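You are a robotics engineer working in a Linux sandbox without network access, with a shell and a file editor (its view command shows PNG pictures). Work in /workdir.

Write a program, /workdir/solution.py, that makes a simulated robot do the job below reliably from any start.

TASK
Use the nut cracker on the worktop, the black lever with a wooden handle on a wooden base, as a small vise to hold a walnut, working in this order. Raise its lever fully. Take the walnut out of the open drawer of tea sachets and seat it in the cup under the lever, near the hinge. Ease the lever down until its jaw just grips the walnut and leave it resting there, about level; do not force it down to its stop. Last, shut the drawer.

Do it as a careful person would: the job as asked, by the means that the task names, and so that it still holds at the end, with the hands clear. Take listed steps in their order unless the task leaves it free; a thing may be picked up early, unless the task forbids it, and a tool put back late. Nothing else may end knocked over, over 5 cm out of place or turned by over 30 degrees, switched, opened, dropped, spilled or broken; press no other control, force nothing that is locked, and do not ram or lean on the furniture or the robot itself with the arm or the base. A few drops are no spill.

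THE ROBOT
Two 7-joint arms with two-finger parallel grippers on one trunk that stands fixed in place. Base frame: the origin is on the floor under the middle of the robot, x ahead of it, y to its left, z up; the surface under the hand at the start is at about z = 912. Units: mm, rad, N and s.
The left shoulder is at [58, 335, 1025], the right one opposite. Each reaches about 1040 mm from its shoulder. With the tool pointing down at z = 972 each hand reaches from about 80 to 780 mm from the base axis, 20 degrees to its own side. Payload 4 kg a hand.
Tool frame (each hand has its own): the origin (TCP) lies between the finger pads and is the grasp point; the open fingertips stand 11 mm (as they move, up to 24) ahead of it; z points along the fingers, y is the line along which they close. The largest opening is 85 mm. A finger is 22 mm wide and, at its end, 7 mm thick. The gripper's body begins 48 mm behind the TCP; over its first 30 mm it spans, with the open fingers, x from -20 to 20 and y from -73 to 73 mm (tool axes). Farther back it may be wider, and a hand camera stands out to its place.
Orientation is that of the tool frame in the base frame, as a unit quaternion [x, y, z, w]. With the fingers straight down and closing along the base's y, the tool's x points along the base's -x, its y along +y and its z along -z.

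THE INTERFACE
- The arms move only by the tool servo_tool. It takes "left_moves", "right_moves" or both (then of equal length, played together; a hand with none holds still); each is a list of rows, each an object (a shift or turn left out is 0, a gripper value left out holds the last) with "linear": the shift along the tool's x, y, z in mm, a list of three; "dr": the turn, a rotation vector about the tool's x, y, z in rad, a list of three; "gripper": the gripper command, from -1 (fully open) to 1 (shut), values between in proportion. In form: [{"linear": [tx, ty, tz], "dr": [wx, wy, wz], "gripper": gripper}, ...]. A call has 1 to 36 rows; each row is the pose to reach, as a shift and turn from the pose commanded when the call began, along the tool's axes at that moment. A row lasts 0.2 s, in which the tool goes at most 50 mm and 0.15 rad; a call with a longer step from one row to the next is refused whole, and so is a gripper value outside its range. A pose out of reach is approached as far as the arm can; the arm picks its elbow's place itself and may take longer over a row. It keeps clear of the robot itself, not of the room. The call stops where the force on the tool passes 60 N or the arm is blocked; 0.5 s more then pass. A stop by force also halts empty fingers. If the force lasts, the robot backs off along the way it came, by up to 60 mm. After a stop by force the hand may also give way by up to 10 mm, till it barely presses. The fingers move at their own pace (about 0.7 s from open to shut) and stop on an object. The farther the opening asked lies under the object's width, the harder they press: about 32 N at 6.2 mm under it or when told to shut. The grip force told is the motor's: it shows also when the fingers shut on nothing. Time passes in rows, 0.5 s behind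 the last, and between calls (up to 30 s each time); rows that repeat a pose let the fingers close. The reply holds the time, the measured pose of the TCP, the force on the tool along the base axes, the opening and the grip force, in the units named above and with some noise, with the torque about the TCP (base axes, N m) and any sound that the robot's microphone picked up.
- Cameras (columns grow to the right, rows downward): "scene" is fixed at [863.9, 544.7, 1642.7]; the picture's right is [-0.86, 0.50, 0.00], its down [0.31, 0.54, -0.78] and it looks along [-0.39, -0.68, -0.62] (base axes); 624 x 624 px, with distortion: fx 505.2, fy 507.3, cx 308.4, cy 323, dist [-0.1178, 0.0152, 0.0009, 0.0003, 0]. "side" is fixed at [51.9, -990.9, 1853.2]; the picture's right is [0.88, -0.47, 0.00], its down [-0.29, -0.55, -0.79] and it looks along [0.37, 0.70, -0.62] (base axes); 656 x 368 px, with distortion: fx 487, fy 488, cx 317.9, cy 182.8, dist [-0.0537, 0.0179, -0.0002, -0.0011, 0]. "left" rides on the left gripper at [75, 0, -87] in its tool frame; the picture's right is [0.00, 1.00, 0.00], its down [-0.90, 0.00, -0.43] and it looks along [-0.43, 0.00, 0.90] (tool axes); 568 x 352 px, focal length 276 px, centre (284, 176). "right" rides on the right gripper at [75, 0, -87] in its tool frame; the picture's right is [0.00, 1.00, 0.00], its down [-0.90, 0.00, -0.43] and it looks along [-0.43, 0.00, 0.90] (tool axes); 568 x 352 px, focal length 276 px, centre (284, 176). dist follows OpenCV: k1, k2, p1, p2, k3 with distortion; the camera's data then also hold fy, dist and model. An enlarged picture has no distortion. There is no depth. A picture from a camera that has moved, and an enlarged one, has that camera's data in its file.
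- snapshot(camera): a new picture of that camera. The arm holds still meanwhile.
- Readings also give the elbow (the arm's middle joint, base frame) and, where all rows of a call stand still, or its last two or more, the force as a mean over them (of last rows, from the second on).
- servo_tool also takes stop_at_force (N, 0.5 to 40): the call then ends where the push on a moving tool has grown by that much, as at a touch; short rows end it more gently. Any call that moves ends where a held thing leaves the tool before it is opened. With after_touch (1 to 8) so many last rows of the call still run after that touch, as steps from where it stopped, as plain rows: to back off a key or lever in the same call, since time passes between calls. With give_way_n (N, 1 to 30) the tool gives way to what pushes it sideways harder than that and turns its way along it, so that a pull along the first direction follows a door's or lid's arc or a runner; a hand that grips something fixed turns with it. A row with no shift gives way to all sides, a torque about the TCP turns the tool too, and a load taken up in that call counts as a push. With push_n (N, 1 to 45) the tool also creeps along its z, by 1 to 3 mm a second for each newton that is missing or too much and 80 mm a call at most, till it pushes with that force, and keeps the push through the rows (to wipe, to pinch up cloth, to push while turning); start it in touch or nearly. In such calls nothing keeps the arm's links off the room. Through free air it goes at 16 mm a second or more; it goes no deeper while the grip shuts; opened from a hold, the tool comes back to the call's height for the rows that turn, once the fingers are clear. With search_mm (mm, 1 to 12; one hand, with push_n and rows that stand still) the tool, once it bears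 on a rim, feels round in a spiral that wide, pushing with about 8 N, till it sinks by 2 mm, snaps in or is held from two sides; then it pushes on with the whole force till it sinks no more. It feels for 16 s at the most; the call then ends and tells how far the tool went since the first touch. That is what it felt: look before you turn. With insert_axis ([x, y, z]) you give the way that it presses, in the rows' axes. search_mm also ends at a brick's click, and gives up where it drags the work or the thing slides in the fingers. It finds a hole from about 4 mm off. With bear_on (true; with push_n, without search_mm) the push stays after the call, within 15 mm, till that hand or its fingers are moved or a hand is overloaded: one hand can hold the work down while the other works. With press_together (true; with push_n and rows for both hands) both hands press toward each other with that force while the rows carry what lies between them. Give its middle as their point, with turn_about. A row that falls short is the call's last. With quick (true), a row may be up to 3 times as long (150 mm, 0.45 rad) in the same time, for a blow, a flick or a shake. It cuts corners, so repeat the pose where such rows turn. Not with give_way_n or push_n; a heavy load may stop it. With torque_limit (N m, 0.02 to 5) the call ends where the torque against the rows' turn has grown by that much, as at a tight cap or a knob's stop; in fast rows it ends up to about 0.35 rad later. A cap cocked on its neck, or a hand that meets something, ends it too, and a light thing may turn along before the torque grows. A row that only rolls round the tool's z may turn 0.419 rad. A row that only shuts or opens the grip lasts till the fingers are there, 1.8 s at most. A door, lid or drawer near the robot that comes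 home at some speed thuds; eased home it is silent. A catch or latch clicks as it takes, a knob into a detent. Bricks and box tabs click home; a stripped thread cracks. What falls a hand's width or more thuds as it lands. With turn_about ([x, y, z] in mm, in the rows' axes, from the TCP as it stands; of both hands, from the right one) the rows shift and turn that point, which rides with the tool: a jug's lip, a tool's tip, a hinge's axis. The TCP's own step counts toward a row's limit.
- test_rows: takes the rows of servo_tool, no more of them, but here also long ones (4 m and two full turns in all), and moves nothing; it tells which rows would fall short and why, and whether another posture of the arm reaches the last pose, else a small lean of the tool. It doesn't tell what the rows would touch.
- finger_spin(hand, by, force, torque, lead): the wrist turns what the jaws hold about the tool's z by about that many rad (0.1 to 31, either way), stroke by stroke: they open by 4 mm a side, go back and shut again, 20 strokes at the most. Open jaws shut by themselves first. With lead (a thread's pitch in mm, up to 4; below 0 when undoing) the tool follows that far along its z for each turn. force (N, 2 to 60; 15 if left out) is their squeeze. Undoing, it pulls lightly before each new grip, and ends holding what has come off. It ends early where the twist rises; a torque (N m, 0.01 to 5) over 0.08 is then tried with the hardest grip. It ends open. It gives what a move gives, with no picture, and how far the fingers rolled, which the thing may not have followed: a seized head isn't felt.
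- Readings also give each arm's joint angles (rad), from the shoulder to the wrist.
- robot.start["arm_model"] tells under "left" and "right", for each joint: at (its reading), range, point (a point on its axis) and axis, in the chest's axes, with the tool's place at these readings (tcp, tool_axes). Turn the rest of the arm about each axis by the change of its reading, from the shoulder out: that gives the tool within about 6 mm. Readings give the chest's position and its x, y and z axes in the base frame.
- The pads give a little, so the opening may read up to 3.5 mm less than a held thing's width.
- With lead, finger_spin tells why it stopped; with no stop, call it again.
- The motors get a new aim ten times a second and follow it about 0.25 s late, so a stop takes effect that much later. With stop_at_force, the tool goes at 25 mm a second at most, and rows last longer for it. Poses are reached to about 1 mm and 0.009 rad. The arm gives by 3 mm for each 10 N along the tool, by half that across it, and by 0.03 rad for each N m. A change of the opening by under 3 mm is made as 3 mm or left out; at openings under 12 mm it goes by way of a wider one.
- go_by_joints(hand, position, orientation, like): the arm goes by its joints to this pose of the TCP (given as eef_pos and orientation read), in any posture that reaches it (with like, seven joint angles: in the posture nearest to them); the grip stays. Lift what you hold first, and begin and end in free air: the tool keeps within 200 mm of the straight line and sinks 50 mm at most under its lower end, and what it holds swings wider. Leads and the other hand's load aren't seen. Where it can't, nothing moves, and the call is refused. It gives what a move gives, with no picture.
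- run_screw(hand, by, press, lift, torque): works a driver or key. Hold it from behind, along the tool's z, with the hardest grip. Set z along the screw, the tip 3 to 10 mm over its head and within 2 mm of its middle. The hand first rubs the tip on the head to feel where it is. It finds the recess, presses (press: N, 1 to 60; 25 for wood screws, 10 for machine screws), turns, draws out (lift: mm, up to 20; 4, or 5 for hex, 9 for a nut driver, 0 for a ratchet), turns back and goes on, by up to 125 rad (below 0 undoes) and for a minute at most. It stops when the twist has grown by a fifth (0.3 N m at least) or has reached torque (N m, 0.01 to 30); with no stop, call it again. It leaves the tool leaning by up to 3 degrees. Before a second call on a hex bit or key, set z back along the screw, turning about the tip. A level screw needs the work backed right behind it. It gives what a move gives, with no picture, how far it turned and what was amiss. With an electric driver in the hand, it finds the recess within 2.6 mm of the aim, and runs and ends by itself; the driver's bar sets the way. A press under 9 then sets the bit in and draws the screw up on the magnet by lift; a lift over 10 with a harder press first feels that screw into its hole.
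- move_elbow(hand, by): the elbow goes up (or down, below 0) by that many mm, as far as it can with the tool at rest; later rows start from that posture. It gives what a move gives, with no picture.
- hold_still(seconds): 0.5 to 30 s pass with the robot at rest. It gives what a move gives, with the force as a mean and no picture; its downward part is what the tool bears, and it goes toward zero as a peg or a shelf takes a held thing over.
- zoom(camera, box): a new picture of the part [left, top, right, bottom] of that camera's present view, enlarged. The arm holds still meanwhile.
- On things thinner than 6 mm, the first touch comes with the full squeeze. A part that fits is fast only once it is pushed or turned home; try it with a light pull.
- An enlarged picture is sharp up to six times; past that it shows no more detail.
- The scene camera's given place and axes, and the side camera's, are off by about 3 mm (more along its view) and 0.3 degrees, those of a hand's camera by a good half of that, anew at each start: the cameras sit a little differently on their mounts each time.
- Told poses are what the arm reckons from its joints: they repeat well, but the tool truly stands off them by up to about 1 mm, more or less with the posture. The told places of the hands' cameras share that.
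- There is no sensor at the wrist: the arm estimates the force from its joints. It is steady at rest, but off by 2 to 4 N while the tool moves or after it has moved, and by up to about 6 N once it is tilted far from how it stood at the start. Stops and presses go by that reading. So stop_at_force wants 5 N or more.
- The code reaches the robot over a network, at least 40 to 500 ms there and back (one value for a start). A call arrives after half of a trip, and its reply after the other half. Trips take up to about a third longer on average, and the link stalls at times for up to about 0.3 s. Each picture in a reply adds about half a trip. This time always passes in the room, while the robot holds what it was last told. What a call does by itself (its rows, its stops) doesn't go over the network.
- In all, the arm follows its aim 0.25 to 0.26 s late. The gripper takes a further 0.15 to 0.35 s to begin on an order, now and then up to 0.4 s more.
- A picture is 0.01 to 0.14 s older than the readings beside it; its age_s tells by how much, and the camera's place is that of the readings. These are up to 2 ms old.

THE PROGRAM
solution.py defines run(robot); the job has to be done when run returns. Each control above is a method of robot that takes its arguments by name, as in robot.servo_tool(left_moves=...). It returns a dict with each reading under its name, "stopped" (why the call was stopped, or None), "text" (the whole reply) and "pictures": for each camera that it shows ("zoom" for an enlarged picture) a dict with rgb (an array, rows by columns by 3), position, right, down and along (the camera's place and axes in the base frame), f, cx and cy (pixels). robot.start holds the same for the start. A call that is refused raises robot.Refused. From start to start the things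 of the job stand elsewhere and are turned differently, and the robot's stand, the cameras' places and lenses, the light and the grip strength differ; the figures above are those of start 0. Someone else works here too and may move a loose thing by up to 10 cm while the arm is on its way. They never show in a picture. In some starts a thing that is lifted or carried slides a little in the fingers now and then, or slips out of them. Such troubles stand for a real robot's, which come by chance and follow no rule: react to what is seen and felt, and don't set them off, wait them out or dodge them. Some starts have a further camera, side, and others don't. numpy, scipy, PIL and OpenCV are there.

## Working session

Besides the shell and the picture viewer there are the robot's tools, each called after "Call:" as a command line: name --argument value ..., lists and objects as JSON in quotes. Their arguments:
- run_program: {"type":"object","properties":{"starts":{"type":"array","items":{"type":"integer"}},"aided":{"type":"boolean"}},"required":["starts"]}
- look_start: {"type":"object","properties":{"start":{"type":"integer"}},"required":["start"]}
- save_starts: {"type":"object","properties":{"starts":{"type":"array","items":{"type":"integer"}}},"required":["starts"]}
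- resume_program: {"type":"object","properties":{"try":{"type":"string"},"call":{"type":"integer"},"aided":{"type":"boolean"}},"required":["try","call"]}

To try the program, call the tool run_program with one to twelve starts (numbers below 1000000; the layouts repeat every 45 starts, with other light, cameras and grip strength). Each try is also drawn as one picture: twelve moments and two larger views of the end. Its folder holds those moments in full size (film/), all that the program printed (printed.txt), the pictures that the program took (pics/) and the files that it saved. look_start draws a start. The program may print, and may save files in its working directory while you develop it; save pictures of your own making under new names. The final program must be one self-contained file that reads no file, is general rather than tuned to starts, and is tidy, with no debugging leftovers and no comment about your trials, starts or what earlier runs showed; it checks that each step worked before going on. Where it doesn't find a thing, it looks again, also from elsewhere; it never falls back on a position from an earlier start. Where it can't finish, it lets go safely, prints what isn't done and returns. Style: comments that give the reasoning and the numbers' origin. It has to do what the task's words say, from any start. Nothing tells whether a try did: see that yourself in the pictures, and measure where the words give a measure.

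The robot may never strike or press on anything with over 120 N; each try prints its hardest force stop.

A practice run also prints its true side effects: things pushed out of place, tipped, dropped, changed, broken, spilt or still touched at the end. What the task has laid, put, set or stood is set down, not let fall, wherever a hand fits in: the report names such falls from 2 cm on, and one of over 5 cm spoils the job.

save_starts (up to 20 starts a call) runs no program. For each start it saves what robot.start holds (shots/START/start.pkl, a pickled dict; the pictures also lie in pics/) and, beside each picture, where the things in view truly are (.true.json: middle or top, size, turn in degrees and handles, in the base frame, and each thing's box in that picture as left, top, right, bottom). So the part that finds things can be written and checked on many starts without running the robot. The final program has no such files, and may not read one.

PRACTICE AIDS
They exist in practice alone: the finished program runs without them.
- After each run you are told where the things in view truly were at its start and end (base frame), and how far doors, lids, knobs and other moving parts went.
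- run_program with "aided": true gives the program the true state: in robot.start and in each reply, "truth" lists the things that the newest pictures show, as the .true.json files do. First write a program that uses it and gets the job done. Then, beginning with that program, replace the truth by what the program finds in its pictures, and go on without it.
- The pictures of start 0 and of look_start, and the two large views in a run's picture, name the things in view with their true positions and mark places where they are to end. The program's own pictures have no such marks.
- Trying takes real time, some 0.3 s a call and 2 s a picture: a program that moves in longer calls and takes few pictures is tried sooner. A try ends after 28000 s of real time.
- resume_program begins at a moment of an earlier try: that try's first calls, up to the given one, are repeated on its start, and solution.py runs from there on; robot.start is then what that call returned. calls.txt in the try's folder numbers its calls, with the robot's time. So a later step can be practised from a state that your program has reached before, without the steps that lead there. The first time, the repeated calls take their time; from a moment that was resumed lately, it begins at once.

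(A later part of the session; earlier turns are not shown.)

View /workdir/dev/o.png

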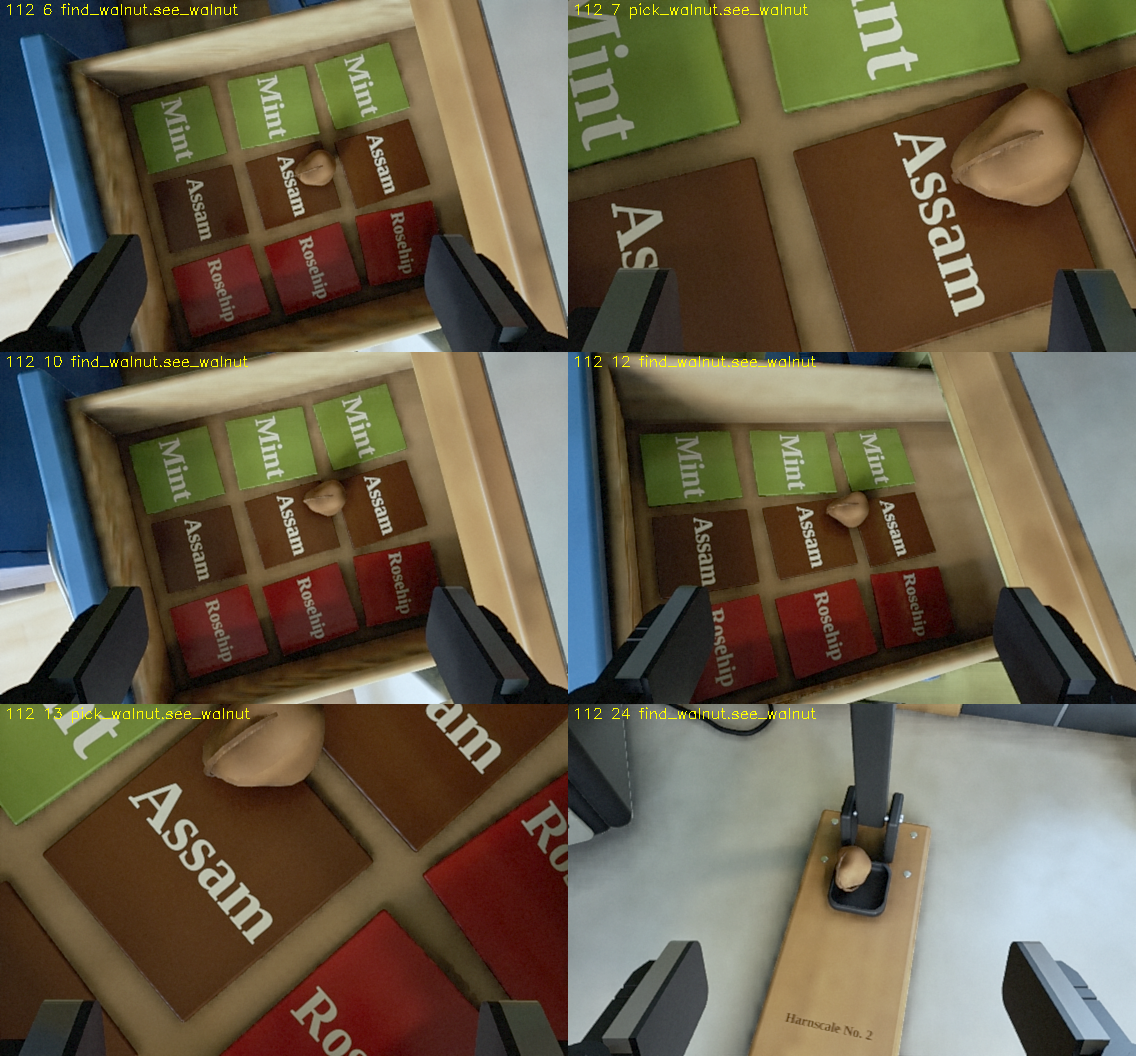

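```bash
cd /workdir; ls; ls dev; wc dev/core.py; sed -n 1,330p dev/core.py
```

```text
dev
pics
runs
shots
solution.py
start0
aided.py
base.py
cal.py
core.py
dv.py
ed.py
gs.py
harness.py
kin.py
lib.py
m_left.png
m_right.png
m_scene.png
m_side.png
mk.sh
mont.py
o.png
off.py
pv.py
see.py
sim.py
sim2.py
sm.py
t1.py
t2.py
t3.py
t4.py
t5.py
t6.py
t7.py
t8.py
tab.py
tc.py
tf.py
tw.py
tw2.py
tw3.py
 1033  7029 54762 dev/core.py
"""Clamp a walnut in the nut cracker, then shut the drawer that it came from.

The right arm does the work, and the left one is drawn back to make room for it. The cracker and the
drawer are found by matching simple solid models of them to the pictures. Every step begins with a
look and ends with a check, so a step that goes wrong can let go and simply begin again.

Lengths are in mm and angles in degrees. The sizes of the things were measured in pictures of them;
those of the robot come from its description and its joint model.
"""
import itertools

import cv2
import numpy as np
from scipy.spatial import ConvexHull
from scipy.spatial.transform import Rotation

X, Y, Z = np.eye(3)
WORKTOP = 912.0
NUT = 15.5  # the walnut's radius
TRIES = 5  # for each step


class Setback(Exception):
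    """An attempt at a step has failed."""


def require(condition, otherwise):
    if not condition:
        raise Setback(otherwise)


# ------------------------------------------------------------------------------------------ geometry

def length(vector):
    return np.linalg.norm(vector, axis=-1)


def unit(vector):
    return np.asarray(vector, float) / length(vector)[..., None]


def turn(axis, degrees):
    return Rotation.from_rotvec(unit(axis) * np.radians(degrees)).as_matrix()


def bearing(vector):
    return np.degrees(np.arctan2(vector[1], vector[0]))


def frame(z, x):
    """Axes (as columns) with this z, and an x as near to the given one as it can be."""
    z = unit(z)
    x = unit(x - z * (x @ z))
    return np.stack([x, np.cross(z, x), z], 1)


def ring(count):
    angle = np.arange(count) * 2 * np.pi / count
    return np.stack([np.cos(angle), np.sin(angle)], 1)


def grid(radius, spacing):
    """A level square of points round the origin."""
    steps = np.arange(-radius, radius + 0.1, spacing)
    return np.stack(np.meshgrid(steps, steps, [0]), -1).reshape(-1, 3)


def box(x0, x1, y0, y1, z0, z1, bevel=0.0):
    """A convex solid is kept as the list of its corners."""
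    corners = np.array([[x, y, z] for x in (x0, x1) for y in (y0, y1) for z in (z0, z1)], float)
    inward = np.sign(corners.mean(0) - corners) * bevel
    return np.concatenate([corners + inward * (1 - axis) for axis in (X, Y, Z)]) if bevel else corners


def rod(radius, z0, z1):
    return np.array([[radius * c, radius * s, z] for z in (z0, z1) for c, s in ring(16)])


def skin(solids):
    """Points on the surfaces of the solids, one to a cell of 8 mm."""
    weights = np.array([[i, j, 16 - i - j] for i in range(17) for j in range(17 - i)]) / 16
    points = np.concatenate([(weights @ solid[ConvexHull(solid).simplices]).reshape(-1, 3) for solid in solids])
    return points[np.unique(points // 8, axis=0, return_index=True)[1]]


def depth_to(solid, eye, rays):
    """How far each ray runs before it meets the solid (infinity if it misses)."""
    faces = ConvexHull(solid).equations
    slope = rays @ faces[:, :3].T
    reach = -(faces[:, :3] @ eye + faces[:, 3]) / np.where(np.abs(slope) < 1e-9, 1e-9, slope)
    enter, leave = np.where(slope < 0, reach, 0).max(-1), np.where(slope < 0, np.inf, reach).min(-1)
    return np.where(enter < leave, enter, np.inf)


# ------------------------------------------------------------------------------------------ the hand

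OPEN = 85.0
SHOULDER = np.array([58.0, -335.0, 1025.0])
UPPER_ARM, FOREARM, WRIST_TO_TCP = 421.0, 314.0, 309.0
REACH = (275.0, 705.0)  # from the shoulder to the wrist, 30 mm inside what the elbow's range allows
CAMERA = np.array([75.0, 0.0, -87.0])
CAMERA_AXES = turn(Y, -25.6)  # it looks along [-0.43, 0, 0.90]; its x is the picture's up
# Knuckles, housing, wrist, cable boss, camera and camera bracket, in the tool frame.
HAND_BODY = [box(-20, 20, -70, 70, -100, -60), rod(40, -145, -85), rod(45, -330, -145),
             box(-50, -28, -20, 20, -125, -85), box(62, 97, -14, 14, -116, -81), box(35, 77, -46, 46, -168, -140)]


def fingertip(width):
    """How far the fingertips stand ahead of the TCP: they swing on an arc, from 11 (open) to 24 (shut)."""
    return 11 + 13 * np.sqrt(max(0.0, 1 - (width / OPEN) ** 2))


def finger_solids(width):
    end, inner = fingertip(width), width / 2
    pad = np.r_[box(-11, 11, inner, inner + 7, end - 8, end), box(-11, 11, inner, inner + 14, end - 40, end - 14)]
    link = np.r_[box(-19, 19, inner - 2, inner + 24, end - 45, end - 36), box(-20, 20, 5, 73, -65, -60)]
    return [part * [1, side, 1] for side in (1, -1) for part in (pad, link)]


def leaning(toward, tilt, camera_behind=False):
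    """Tool axes with the fingers tilted from straight down toward a level direction, closing level."""
    axes = turn(np.cross(toward, Z), tilt) @ frame(-Z, toward)
    return axes @ turn(Z, 180) if camera_behind else axes


def viewpoint(target, direction, distance, up):
    """The tool pose from which the hand's camera sees the target along this direction."""
    axes = frame(direction, up) @ CAMERA_AXES.T
    return target - distance * unit(direction) - axes @ CAMERA, axes


def shoulder_to_wrist(position, axes):
    return position - WRIST_TO_TCP * axes[:, 2] - SHOULDER


def elbow_up(position, axes):
    """The right arm's joint angles for a pose, with the elbow straight above the line to the wrist."""
    wrist = shoulder_to_wrist(position, axes)
    bend = np.arccos(np.clip((wrist @ wrist - UPPER_ARM ** 2 - FOREARM ** 2) / (2 * UPPER_ARM * FOREARM), -1, 0.99))
    pan = np.arctan2(wrist[1], wrist[0])
    dip = np.arctan2(length(wrist[:2]), wrist[2]) - np.arctan2(FOREARM * np.sin(bend), UPPER_ARM + FOREARM * np.cos(bend))
    twist, nod, roll = (Rotation.from_euler("ZY", [pan, dip + bend]).inv() * Rotation.from_matrix(axes)).as_euler("ZYZ")
    if abs(twist) > 2.4:  # near the forearm's limit of 3.05 rad, the wrist nods the other way instead
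        twist, nod, roll = twist - np.sign(twist) * np.pi, -nod, roll + np.pi
    return np.array([pan, dip, 0, bend, -twist, nod, -roll % (2 * np.pi) - np.pi])


def tool_axes(joints):
    """The tool's axes at these joint angles: the joints turn about z and y by turns."""
    axes = np.eye(3)
    for axis, angle in zip((Z, Y, -Z, Y, -Z, Y, -Z), np.degrees(joints)):
        axes = axes @ turn(axis, angle)
    return axes @ turn(Z, 180)


# ------------------------------------------------------------------------------------------ pictures

# Colours are kept as logarithms (of brightness, red / green and green / blue), and only their differences
# between neighbouring spots are used for the cracker and the drawer: exposure and colour cast drop out.
# Brightness counts less, as shadows change it too.
BRIGHT, RED, YELLOW = np.diag([0.4, 1, 1])
WARM = (RED + YELLOW) / 2 ** 0.5


class View:
    """A picture with its camera. What lies outside it or behind the fingers reads as NaN."""

    def __init__(self, picture, fingers=(), mount_error=0.0):
        self.focal = picture["f"]
        # The half pixel moves the origin from the first pixel's corner to its middle.
        lens = np.array([[self.focal, 0, picture["cx"] - 0.5],
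                         [0, picture.get("fy", self.focal), picture["cy"] - 0.5], [0, 0, 1]])
        # The blur and the 5 grey levels keep the grain of dark spots from passing for colour.
        r, g, b = cv2.split(np.log(cv2.GaussianBlur(np.float32(picture["rgb"]), (0, 0), 1.0) + 5))
        self.colour = cv2.merge([(r + g + b) / 3, r - g, g - b])
        if picture.get("dist") is not None:
            bent, lens = lens, lens * [0.9, 0.9, 1]  # a shorter lens keeps the corners in
            maps = cv2.initUndistortRectifyMap(bent, np.array(picture["dist"], float), None, lens, r.shape[::-1], cv2.CV_32FC1)
            self.colour = cv2.remap(self.colour, *maps, cv2.INTER_LINEAR, borderValue=(np.nan,) * 3)
        self.eye = np.array(picture["position"], float) - mount_error
        self.axes = np.array([picture["right"], picture["down"], picture["along"]], float)
        self.matrix = lens @ self.axes
        hidden = np.zeros(r.shape, np.uint8)
        for solid in fingers:
            rim = cv2.convexHull(self.pixels(solid).round().astype(np.int32))
            cv2.fillConvexPoly(hidden, rim, 1)
            cv2.polylines(hidden, [rim], True, 1, int(self.focal / 24))  # 2.5 mm to spare, 120 mm off
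        self.colour[hidden > 0] = np.nan

    def pixels(self, points):
        scaled = (points - self.eye) @ self.matrix.T
        return scaled[..., :2] / np.maximum(scaled[..., 2:], 1.0)

    def at(self, points):
        """The colours at which points of the room appear."""
        pixels = np.float32(self.pixels(points)).reshape(len(points), -1, 2)
        return cv2.remap(self.colour, pixels, None, cv2.INTER_LINEAR, borderValue=(np.nan,) * 3).reshape(points.shape)


# -------------------------------------------------------------------------------------------- models

class Thing:
    """A model whose state is x, y, heading and one joint. Its own x runs away from the robot, its y to
    the left, and its z is 0 on the worktop.

    solids() gives convex parts, each with the quality in which it exceeds what lies round it (None for
    a part that only hides others). contrasts() gives groups of point pairs: in each pair the first point
    should have more of the group's quality, which is scaled so that a clear difference is 1.
    """

    def __init__(self, *state):
        self.state = np.array(state, float)
        self.origin, self.axes, self.joint = np.r_[state[:2], WORKTOP], turn(Z, state[2]), state[3]
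        self.rear, self.left = self.axes[:, 0], self.axes[:, 1]

    def shifted(self, change):
        return type(self)(*(self.state + change))

    def with_joint(self, joint):
        return type(self)(*self.state[:3], joint)

    def point(self, local):
        return self.origin + np.array(local, float) @ self.axes.T

    def local(self, points):
        return (points - self.origin) @ self.axes


class Cracker(Thing):
    """The origin lies under the hinge, and the joint is the lever's angle over the level."""
    NAME = "nut cracker"
    TRAVEL = (-6, 80)
    PART_WAY = 23  # from about here up, the open hand fits round the handle
    MIDDLE = np.array([-115.0, 0, 0])
    STRAY = 130  # how far off a guess may be: somebody may have moved it by 10 cm
    HINGE = np.array([0, 0, 63.0])
    SEAT = np.array([-45.0, 0, 39.0])  # the middle of a walnut that lies in the cup
    BASE_TOP = 19.0
    HANDLE_RADIUS = 12.6

    def on_lever(self, local):
        return self.HINGE + np.array(local, float) @ turn(Y, self.joint).T

    def solids(self):
        return [(box(-262, 32, -49.5, 49.5, 0, self.BASE_TOP, 2.5), WARM),  # wooden base
                (box(-66, -23, -21, 21, 17, 32, 3), -BRIGHT),  # cup
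                (box(-16, 15.5, 14, 21.5, 18, 75, 2), -BRIGHT),  # the hinge's two cheeks
                (box(-16, 15.5, -21.5, -14, 18, 75, 2), -BRIGHT),
                (self.on_lever(box(-152, 10, -10.5, 10.5, -7, 7, 1.5)), -BRIGHT),  # black bar
                (self.on_lever(rod(self.HANDLE_RADIUS, -252, -152)[:, ::-1]), BRIGHT)]  # wooden handle

    def contrasts(self):
        run = np.linspace(-200, 15, 6)
        bar = [self.on_lever([-r, 0, 0]) for r in (0, 45, 90, 135)]
        handle = [self.on_lever([-r, 0, 0]) for r in (170, 192, 214, 236)]
        # Wood beside grey worktop on three sides, black iron in the middle, a pale handle on the bar.
        return [(WARM / 0.35, [([x, 38, 19], [x, 75, 0]) for x in run]),
                (WARM / 0.35, [([x, -38, 19], [x, -75, 0]) for x in run]),
                (WARM / 0.35, [([18, y, 19], [x, y, 0]) for x in (55, 80) for y in (-38, 38)]),
                (BRIGHT / 0.35, [([x, y, 0], [x, y / 6, 30]) for x in (-55, -30, 0) for y in (-75, 75)]),
                (BRIGHT / 0.35, [([x, y, 0], p) for p, x, y in zip(bar, run[::-1], (75, -75, 75, -75))]),
                (BRIGHT / 0.35, list(zip(handle, bar[::-1])))]


class Drawer(Thing):
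    """The origin lies on the worktop's edge over the drawer's middle, and the joint is how far it is out."""
    NAME = "drawer"
    TRAVEL = (0, 340)
    MIDDLE = np.array([-100.0, 0, 0])
    STRAY = 35  # it is built in, so only the error of the wide search counts
    FACE = 20.5  # x of the front's face when shut
    SACHETS = -161.0  # z of their tops
    CUPBOARD = np.array([298, -445, 331])  # the lower front right corner of the wall cupboard over the worktop

    def solids(self):
        out = -self.joint * X
        return [(box(self.FACE, 40, -139, 139, -180, -75, 1.5) + out, -WARM),  # blue front
                (box(40, 500, 113, 123, -165, -96) + out, BRIGHT),  # side walls, front wall, floor
                (box(40, 500, -123, -113, -165, -96) + out, BRIGHT),
                (box(40, 50, -113, 113, -165, -96) + out, None),
                (box(40, 500, -113, 113, -170, -163) + out, None),
                (box(0, 600, -600, 600, -44, -1), None),  # the worktop, with its wooden edge
                (box(40, 600, -600, 600, -88, -44), None),  # the rail under it
                (box(28.5, 600, -600, 600, -1, 0), -WARM)]  # its grey top

    def contrasts(self):
        rows = np.array([72, 118, 153, 199]) - self.joint
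        across = (-120, -60, 0, 60, 120)
        # Red sachets between green and darker ones, wood behind the blue front, and the worktop's edge.
        return [(RED / 0.6, [([x, 15, -162], [x, 57, -162]) for x in rows]),
                (RED / 0.8, [([x, -57, -162], [x, 85, -162]) for x in rows]),
                (YELLOW / 0.7, [([x, 72, -162], [x, -72, -162]) for x in rows]),
                (WARM / 1.0, [([60 - self.joint, y * 0.8, -96], [30 - self.joint, y, -78]) for y in across]),
                (WARM / 0.3, [([16, 3 * y, 0], [50, 3 * y, 0]) for y in across])]


class Pads(Thing):
    """The open finger pads, with the shift along the tool's axes by which they seem out of place."""

    def __init__(self, position, axes, shift=(0, 0, 0)):
        self.position, self.axes, self.state = position, axes, np.array(shift, float)
        self.origin = position + axes @ self.state

    def shifted(self, change):
        return Pads(self.position, self.axes, self.state + change)

    def solids(self):
        dark_face, lit_edge = box(-10, 11.6, 42.7, 42.8, -28, 9.2), box(11.5, 11.6, 43.6, 49.4, -27.4, 9.2)
        return [(part * [1, side, 1], quality) for side in (1, -1)
                for part, quality in ((dark_face, -BRIGHT), (lit_edge, BRIGHT))]


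# ------------------------------------------------------------------------------------ finding things

def search(views, guess, span, swing, allowed=None):
    """Try every place within span and every heading within swing of the guess, in steps of 7 mm and
    5 degrees. Gives the three best (thing, score); a view that shows all contrasts adds 1 to a score."""
    step = 7.0
    count = int(2 * span / step) + 1
    corner = guess.point(guess.MIDDLE) - [span, span, 0]
    tests = [(quality, np.array(pairs, float) - guess.MIDDLE) for quality, pairs in guess.contrasts()]
    images = [[np.float32(view.colour @ quality) for quality, _ in tests] for view in views]

    def probe(view, image, point):
        # A model point sweeps a level plane as the place varies, so one warp reads it for all places.
        warp = view.matrix @ np.stack([step * X, step * Y, corner + point - view.eye], 1)
        return cv2.warpPerspective(image, warp, (count, count), borderValue=np.nan,
                                   flags=cv2.WARP_INVERSE_MAP | cv2.INTER_NEAREST)

    def mark(view, image, pairs):
```

```bash
cd /workdir; sed -n 330,700p dev/core.py
```

```text
    def mark(view, image, pairs):
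        gap = np.array([probe(view, image, p) - probe(view, image, q) for p, q in pairs])
        return mean_seen(gap.clip(-1, 1), 0, 0.6 * len(pairs)).clip(0.02)

    headings, scores = guess.state[2] + np.arange(-swing, swing + 1, 5), []
    for heading in headings:
        # The product asks for all contrasts at once: a wooden edge alone is no cracker.
        marks = [[mark(view, image, pairs @ turn(Z, heading).T) for image, (_, pairs) in zip(own, tests)]
                 for view, own in zip(views, images)]
        scores.append(cv2.GaussianBlur((np.prod(marks, 1) ** (2 / len(tests))).sum(0), (0, 0), 0.8))
    places = corner + step * np.dstack([*np.meshgrid(range(count), range(count)), np.zeros((count, count))])
    scores = np.array(scores) * (allowed(places) if allowed else 1)
    found = []
    for _ in range(3):
        k, row, column = np.unravel_index(scores.argmax(), scores.shape)
        origin = places[row, column] - turn(Z, headings[k]) @ guess.MIDDLE
        found.append((type(guess)(*origin[:2], headings[k], guess.joint), scores[k, row, column]))
        scores[np.abs(headings - headings[k]) <= 20, max(row - 5, 0):row + 6, max(column - 5, 0):column + 6] = 0
    return found


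def mean_seen(values, axis, least):
    """The mean of what is in view; with fewer than least values the missing ones count as 0."""
    seen = np.isfinite(values)
    return np.where(seen, values, 0).sum(axis) / np.maximum(seen.sum(axis), least)


def outline(view, thing):
    """Points on the visible outlines of the thing's parts. Gives a function that places them for any
    state, and for each the outward direction, the quality to look for and the size of a pixel there."""
    solids = [(thing.point(solid), quality) for solid, quality in thing.solids()]
    found, first = [], 0
    for owner, (solid, quality) in enumerate(solids):
        if quality is not None:
            hull = ConvexHull(solid)
            spacing = length(solid.mean(0) - view.eye) / 70  # about 4 pixels
            facing = hull.equations @ np.r_[view.eye, 1] > 0
            # The outline runs where a face toward the camera meets one that is turned away.
            for face, beside in zip(hull.simplices[facing], hull.neighbors[facing]):
                for k in np.flatnonzero(~facing[beside]):
                    i, j = np.delete(face, k)
                    normal = unit(np.cross(solid[i] - view.eye, solid[j] - view.eye))
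                    normal *= np.sign(normal @ (solid[i] - solid.mean(0)))
                    n = round(length(solid[i] - solid[j]) / spacing)
                    found += [(owner, first + i, first + j, (t + 0.5) / n, *normal, *quality) for t in range(n)]
        first += len(solid)
    owners, ends, share, normals, qualities = np.split(np.array(found), [1, 3, 4, 7], 1)

    def place(other):
        corners = other.point(np.concatenate([solid for solid, _ in other.solids()]))[ends.astype(int)]
        return corners[:, 0] * (1 - share) + corners[:, 1] * share

    points = place(thing)
    distance = length(points - view.eye)
    keep = np.isfinite(view.at(points)[:, 0])
    for other, (solid, quality) in enumerate(solids):
        # No edge shows behind another part, nor in front of a part of the same colour.
        alike = quality is not None and (qualities == quality).all(1)
        for margin in (-2, 2):
            depth = depth_to(solid, view.eye, unit(points + margin * normals - view.eye))
            keep &= (owners[:, 0] == other) | ~((depth < distance - 5) | (np.isfinite(depth) & alike))
    return (lambda other: place(other)[keep]), normals[keep], qualities[keep], distance[keep] / view.focal


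def edge_strength(view, points, strides, qualities, offsets):
    """How clearly (0 to 1) the quality falls outward, at these offsets in pixels from each point."""
    steps = (offsets[:, None] + [-1.25, 1.25]).ravel()
    colours = view.at(points[:, None] + steps[:, None] * strides[:, None])
    profile = np.einsum("pok,pk->po", colours, qualities).reshape(len(points), -1, 2)
    return np.tanh(np.nan_to_num(profile[..., 0] - profile[..., 1]).clip(0) / 0.25)


def settle(strength, offsets, slopes, doubt, spread, change):
    """The change of state that lays an outline on the edges near it. Each point is drawn to the edges
    within about spread of it; slopes tell how the points move with the state, and doubt how far each
    number of the state may be off. A point with no edge near it pulls nothing."""
    for _ in range(12):
        pull = strength * np.exp(-0.5 * ((offsets - (slopes @ change)[:, None]) / spread) ** 2)
        total = pull.sum(1) + 1e-9
        weight = total / (total + 0.15)
        change = np.linalg.solve(slopes.T * weight @ slopes + np.diag(1 / np.square(doubt)),
                                 slopes.T @ (weight * (pull @ offsets) / total))
    return change


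def fit(view, thing, doubt, spreads=(8, 4, 2, 1.2)):
    """Fit a model to the picture's edges, coarse to fine. Gives it with the support (0 to 1) that each
    point of its outline has there."""
    for spread in spreads:
        place, normals, qualities, pixel = outline(view, thing)
        if len(pixel) < 40:  # too little of it is in view
            return thing, np.zeros(1)
        points, strides = place(thing), normals * pixel[:, None]
        slopes = np.stack([((place(thing.shifted(0.1 * e)) - points) * normals).sum(1) / (0.1 * pixel)
                           for e in np.eye(len(doubt))], 1)
        offsets = np.arange(-3.5 * spread, 3.5 * spread + 0.1, 0.5)
        strength = edge_strength(view, points, strides, qualities, offsets) ** 3  # favours the clear edges
        thing = thing.shifted(settle(strength, offsets, slopes, doubt, spread, np.zeros(len(doubt))))
    met = edge_strength(view, place(thing), strides, qualities, np.arange(-1, 1.1, 0.5)).max(1)
    return thing, (met / 0.6).clip(0, 1)


def locate(view, guess, joints=None):
    """The thing near the guess, or None. Given joints, the joint is measured too, starting from each."""
    def best(starts):
        # A sum over the outline, not a mean: a model earns nothing by slipping out of view.
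        fits = [fit(view, start, (20, 20, 8, 0.01 if joints is None else 8)) for start in starts]
        return max(fits, key=lambda result: (result[1] - 0.6).sum())

    thing, support = best([guess] + [thing for thing, _ in search([view], guess, guess.STRAY, 30)])
    if joints is not None:
        thing, support = best([thing] + [thing.with_joint(joint) for joint in joints])
    return thing if support.mean() > 0.72 else None


def spokes(view, places, radii, count):
    """Colours on rings that face the camera round each place, and the two axes of each ring."""
    ahead = unit(places - view.eye)
    across = unit(np.cross(ahead, view.axes[1]))
    disc = np.stack([across, np.cross(ahead, across)], -2)
    return view.at(places[:, None, None] + radii[:, None] * (ring(count) @ disc)[:, :, None]), disc


def shell_likeness(colour):
    """Gives a measure that is high for light brown, and whether the colour is brown at all."""
    light, red, yellow = np.moveaxis(colour, -1, 0)
    # The cameras pale what is bright: at grey level 150 (light 5) half of the colour is left.
    red, yellow = np.array([red, yellow]) / np.clip(2.7 - 0.43 * light, 0.4, 1)
    # Grey and green have too little red, red sachets too much for their yellow.
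    like = 0.6 * light.clip(0, 4.4) - 4 * (0.48 - red).clip(0) - 1.2 * (red - 0.75).clip(0) - 1.5 * (red - yellow - 0.15).clip(0)
    return like, np.where(np.isfinite(red), (red > 0.3) & (yellow > 0.25) & (red - yellow < 0.4), np.nan)


def spot_walnut(view, places):
    """Which of the places holds a brown disc of the walnut's size, with how sure that is (0 to 1)."""
    if not len(places):
        return None, 0.0
    like, brown = shell_likeness(spokes(view, places, NUT + np.array([-11.5, -7.5, -4.5, 3, 5.5]), 24)[0])
    # Five sixths of the inside have to be more like shell than the outside is, on all sides.
    inside = np.sort(like[..., :3].reshape(len(places), -1))[:, 12, None]
    edges = np.tanh((inside - like[..., 3:].mean(-1)) / 0.2)
    # A strip of wood has the same colour, but it lacks the edge on two opposite sides.
    strip = np.nan_to_num(1 - np.maximum(edges[:, :12], edges[:, 12:])).clip(0, 1).mean(1)
    score = (mean_seen(edges, 1, 14) - 1.5 * strip) * mean_seen(brown[..., :3], (1, 2), 54) ** 2
    place = places[score.argmax()]
    # Its middle comes from a slightly oval outline laid on the edge of the shell.
    offsets = np.arange(-8, 8.1, 0.5)
    colours, disc = spokes(view, place[None], NUT + np.arange(-9, 9.1, 0.5), 48)
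    like = shell_likeness(colours[0])[0]
    strength = np.tanh(np.nan_to_num(like[:, :-4] - like[:, 4:]).clip(0) / 0.4) ** 2
    c, s = ring(48).T
    slopes, change = np.stack([c, s, np.ones(48), c * c - s * s, 2 * c * s], 1), np.zeros(5)
    for spread in (3, 2, 1.5):
        change = settle(strength, offsets, slopes, (3, 3, 0.15, 0.3, 0.3), spread, change)
    return place + change[:2] @ disc[0], score.max()


# ------------------------------------------------------------------------------------------- the arm

def hand_pose(reading, hand):
    return np.array(reading[hand + "_eef_pos"]), Rotation.from_quat(reading[hand + "_orientation"]).as_matrix()


def fingers_of(reading, hand):
    position, axes = hand_pose(reading, hand)
    return [position + solid @ axes.T for solid in finger_solids(reading[hand + "_width"])]


class Arm:
    """The right arm and its camera. A pose is a pair of position and axes."""

    def __init__(self, robot):
        self.robot, self.reading = robot, robot.start
        self.mount_error = np.zeros(3)  # of the camera's told place, along the tool's axes

    @property
    def pose(self):
        return hand_pose(self.reading, "right")

    @property
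    def width(self):
        return self.reading["right_width"]

    def servo(self, poses, width=None, step=35.0, hold=0, **options):
        """Pass through the poses on straight lines, step mm to a row. Tells whether the move was stopped."""
        path = [self.pose]
        for position, axes in poses:
            here, turned = path[-1]
            twist = Rotation.from_matrix(turned.T @ axes).as_rotvec()
            n = int(max(length(position - here) / step, length(twist) / 0.13)) + 1  # a row may turn 0.15 rad
            path += [(here + (position - here) * k / n, turned @ Rotation.from_rotvec(twist * k / n).as_matrix())
                     for k in range(1, n + 1)]
        path += path[-1:] * hold
        for first in range(0, len(path) - 1, 36):
            here, turned = path[first]
            rows = [{"linear": (turned.T @ (position - here)).tolist(),
                     "dr": Rotation.from_matrix(turned.T @ axes).as_rotvec().tolist()}
                    for position, axes in path[first + 1:first + 37]]
            if width is not None:
                rows[0]["gripper"] = float(1 - 2 * min(width, OPEN) / OPEN)
            self.reading = self.robot.servo_tool(right_moves=rows, **options)
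            if self.reading["stopped"]:
                return True
        return False

    def move(self, *poses, **options):
        """A move that has to arrive."""
        require(not self.servo(poses, **options), self.reading["stopped"])
        require(length(self.pose[0] - poses[-1][0]) < 15, "the arm fell short")

    def swing(self, position, axes, detour):
        """A long way through free air. Going by the joints unwinds the arm for the work there, but lets the
        tool bow out by up to 200 mm. So the way is cut into stages of half a radian, each of which ends on
        the straight line, or where detour() puts it instead; that leaves a bow of about 10 mm."""
        origin, first, last = self.pose[0], np.array(self.reading["right_joint angles"]), elbow_up(position, axes)
        stages = int(np.abs(last - first)[:6].max() / 0.5) + 1  # the last joint only rolls the tool
        for share in np.arange(1, stages + 1) / stages:
            joints = first + share * (last - first)
            between = tool_axes(joints)
            place = detour(origin + share * (position - origin), between)
            try:
                self.reading = self.robot.go_by_joints(hand="right", position=place.tolist(), like=joints.tolist(),
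                                                       orientation=Rotation.from_matrix(between).as_quat().tolist())
            except self.robot.Refused:
                self.move((place, between))
            require(not self.reading["stopped"], self.reading["stopped"])

    def grip(self, width):
        self.servo([self.pose], width=width, hold=1)

    def view(self, picture):
        return View(picture, fingers_of(self.reading, "right"), self.pose[1] @ self.mount_error)

    def look(self, around=None, radius=None):
        """The hand's view, or an enlarged one of a spot: that is exposed for the spot alone."""
        position, axes = self.pose
        if around is None:
            picture = self.robot.snapshot(camera="right")["pictures"]["right"]
        else:
            whole = self.robot.start["pictures"]["right"]
            up, right, ahead = ((around - position) @ axes - CAMERA) @ CAMERA_AXES
            size = np.array(whole["rgb"].shape[1::-1])
            half = size * np.clip(radius * whole["f"] / ahead / size[1], 1 / 12, 1 / 2)
            middle = np.clip(size / 2 + whole["f"] * np.array([right, -up]) / ahead, half, size - half)
            part = np.r_[middle - half, middle + half].round().astype(int).tolist()
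            picture = self.robot.zoom(camera="right", box=part)["pictures"]["zoom"]
        return self.view(picture)

    def calibrate(self):
        """The camera sits a few mm off its told place. The open pads show by how much."""
        picture = self.robot.snapshot(camera="right")["pictures"]["right"]
        pads, support = fit(View(picture), Pads(*self.pose), (1, 1, 1), (5, 2.5, 1.2))
        if support.mean() > 0.7:
            self.mount_error = pads.state
        return self.view(picture)


# ------------------------------------------------------------------------------------------- the job

class Job:
    def __init__(self, robot):
        self.robot, self.arm = robot, Arm(robot)
        self.cracker = self.drawer = None
        self.nut = None  # where the walnut was last seen or held
        self.in_hand = None  # while it is held, its middle in the tool frame

    # Looking

    def survey(self):
        """Find the drawer and the cracker roughly, and draw the left arm back from over the drawer."""
        start = self.robot.start
        views = [View(picture, fingers_of(start, name) if name in ("left", "right") else ())
                 for name, picture in start["pictures"].items() if name != "side"]
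        # The upper arm upright and the hand high and close: clear of the cupboards and of the right arm.
        tucked = Rotation.from_matrix(leaning(unit([1, -0.1, 0]), 12, camera_behind=True))
        self.robot.go_by_joints(hand="left", position=[365, 255, 1335], orientation=tucked.as_quat().tolist(),
                                like=[0.25, 0, 0, 0.9, 0, 2.0, 2.9])
        # The search covers all that lies within reach ahead of the robot, at any heading.
        self.drawer = self.find(Drawer(600, 0, 0, 250), views)
        self.cracker = self.find(Cracker(615, 0, 0, Cracker.TRAVEL[0]), views)
        self.swing(*self.above_cracker())
        self.arm.grip(OPEN)
        self.cracker = locate(self.arm.calibrate(), self.cracker) or self.cracker

    def find(self, guess, views=()):
        """Search widely, in the given views and then from one lookout after another."""
        on_worktop = (lambda places: self.drawer.local(places)[..., 0] > 40) if isinstance(guess, Cracker) else None
        for lookout in (None, 10, 40, -20):
            if lookout is not None:
                ahead = turn(Z, lookout) @ X
                self.swing(SHOULDER + 280 * ahead + 260 * Z, leaning(ahead, 0, camera_behind=True))
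                views = [self.arm.look(), View(self.robot.snapshot(camera="scene")["pictures"]["scene"])]
            if views:
                thing, score = search(views, guess, 500, 175, on_worktop)[0]
                if score > 0.55:
                    return thing
        raise Setback(f"the {guess.NAME} is not to be seen")

    def clear_of_cupboard(self, position, axes):
        """The position, drawn forward till the hand keeps 35 mm from the wall cupboard. The limit slants away
        under and beside the cupboard, so that the way from one stage to the next cannot cut its corner."""
        if self.drawer is None:
            return position
        x, y, z = (self.drawer.local(position + skin(HAND_BODY) @ axes.T) - Drawer.CUPBOARD + 35).T
        return position - max(0, (x + 2 * np.minimum(y, z).clip(None, 0)).max()) * self.drawer.rear

    def swing(self, position, axes):
        """Go through free air to a pose, or as near to it as the arm's reach and the cupboard allow."""
        wrist = shoulder_to_wrist(position, axes)
        self.arm.swing(position - wrist + unit(wrist) * np.clip(length(wrist), *REACH), axes, self.clear_of_cupboard)

    def travel(self, position, axes):
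        """Swing to a pose. From one side of the lever to the other the way leads round in front of it."""
        cracker = self.cracker
        sides = cracker.local(np.array([self.arm.pose[0], position]))[:, 1]
        if sides.min() < -60 and sides.max() > 60:
            self.swing(cracker.point([-260, -60, 193]), leaning(unit(cracker.rear + cracker.left), 30))
        self.swing(position, axes)

    def above_cracker(self):
        return viewpoint(self.cracker.point([-110, 0, 23]), 0.35 * self.cracker.rear - Z, 340, self.cracker.rear)

    def beside_cracker(self):
        """The picture's long side is upright here, so that the whole lever shows at any angle."""
        cracker = self.cracker
        target = cracker.point([-70, 0, 93 + 0.8 * max(cracker.joint, 0)])
        return viewpoint(target, cracker.axes @ [-0.2, 1, -0.55], 300, cracker.rear)

    def see_cracker(self):
        """Measure the cracker's place and the lever's angle from the side."""
        for _ in range(3):
            self.travel(*self.beside_cracker())
            self.arm.grip(OPEN)
            guess = self.cracker
            seen = locate(self.arm.look(), guess, range(-6, 81, 7))
            self.cracker = seen or self.find(guess)
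            # Far from where it was expected, it may have been only partly in view.
            if seen and length(seen.origin - guess.origin) < 40 and abs(seen.joint - guess.joint) < 20:
                return
        raise Setback("the nut cracker cannot be made out")

    def confirm_cracker(self):
        """A last look from where the hand is, before it closes in."""
        guess = self.cracker
        self.cracker = locate(self.arm.look(), guess) or guess
        require(length(self.cracker.origin - guess.origin) < 20, "the nut cracker has been moved")

    def see_drawer(self, pose, joints):
        self.travel(*pose)
        self.arm.grip(OPEN)
        seen = locate(self.arm.look(), self.drawer, joints)
        self.drawer = seen or self.drawer
        return seen

    # The lever. Friction holds it at any angle. The cracker stands loose and slides under a few newtons,
    # so the hand follows the lever's arc closely and never holds the handle fast for long.

    def on_arc(self, angle, radius, above=0.0):
        """A point of the lever, or above it, with the lever at this angle."""
        return self.cracker.point(self.cracker.with_joint(angle).on_lever([-radius, 0, above]))

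    def lift_handle(self):
        """Down on its stop the handle leaves no room for a finger under it: pinch it and lift it part way."""
        arm, low = self.arm, self.cracker.joint

        def pinch(angle, back=0.0, up=0.0):
            axes = leaning(self.cracker.rear, 60 - (angle - low))  # the hand turns with the lever
            # The fingertips end 9 mm past the handle's axis, clear of the base.
            return self.on_arc(angle, 225) - (fingertip(24) - 9 + back) * axes[:, 2] + up * Z, axes

        self.swing(*self.above_cracker())
```

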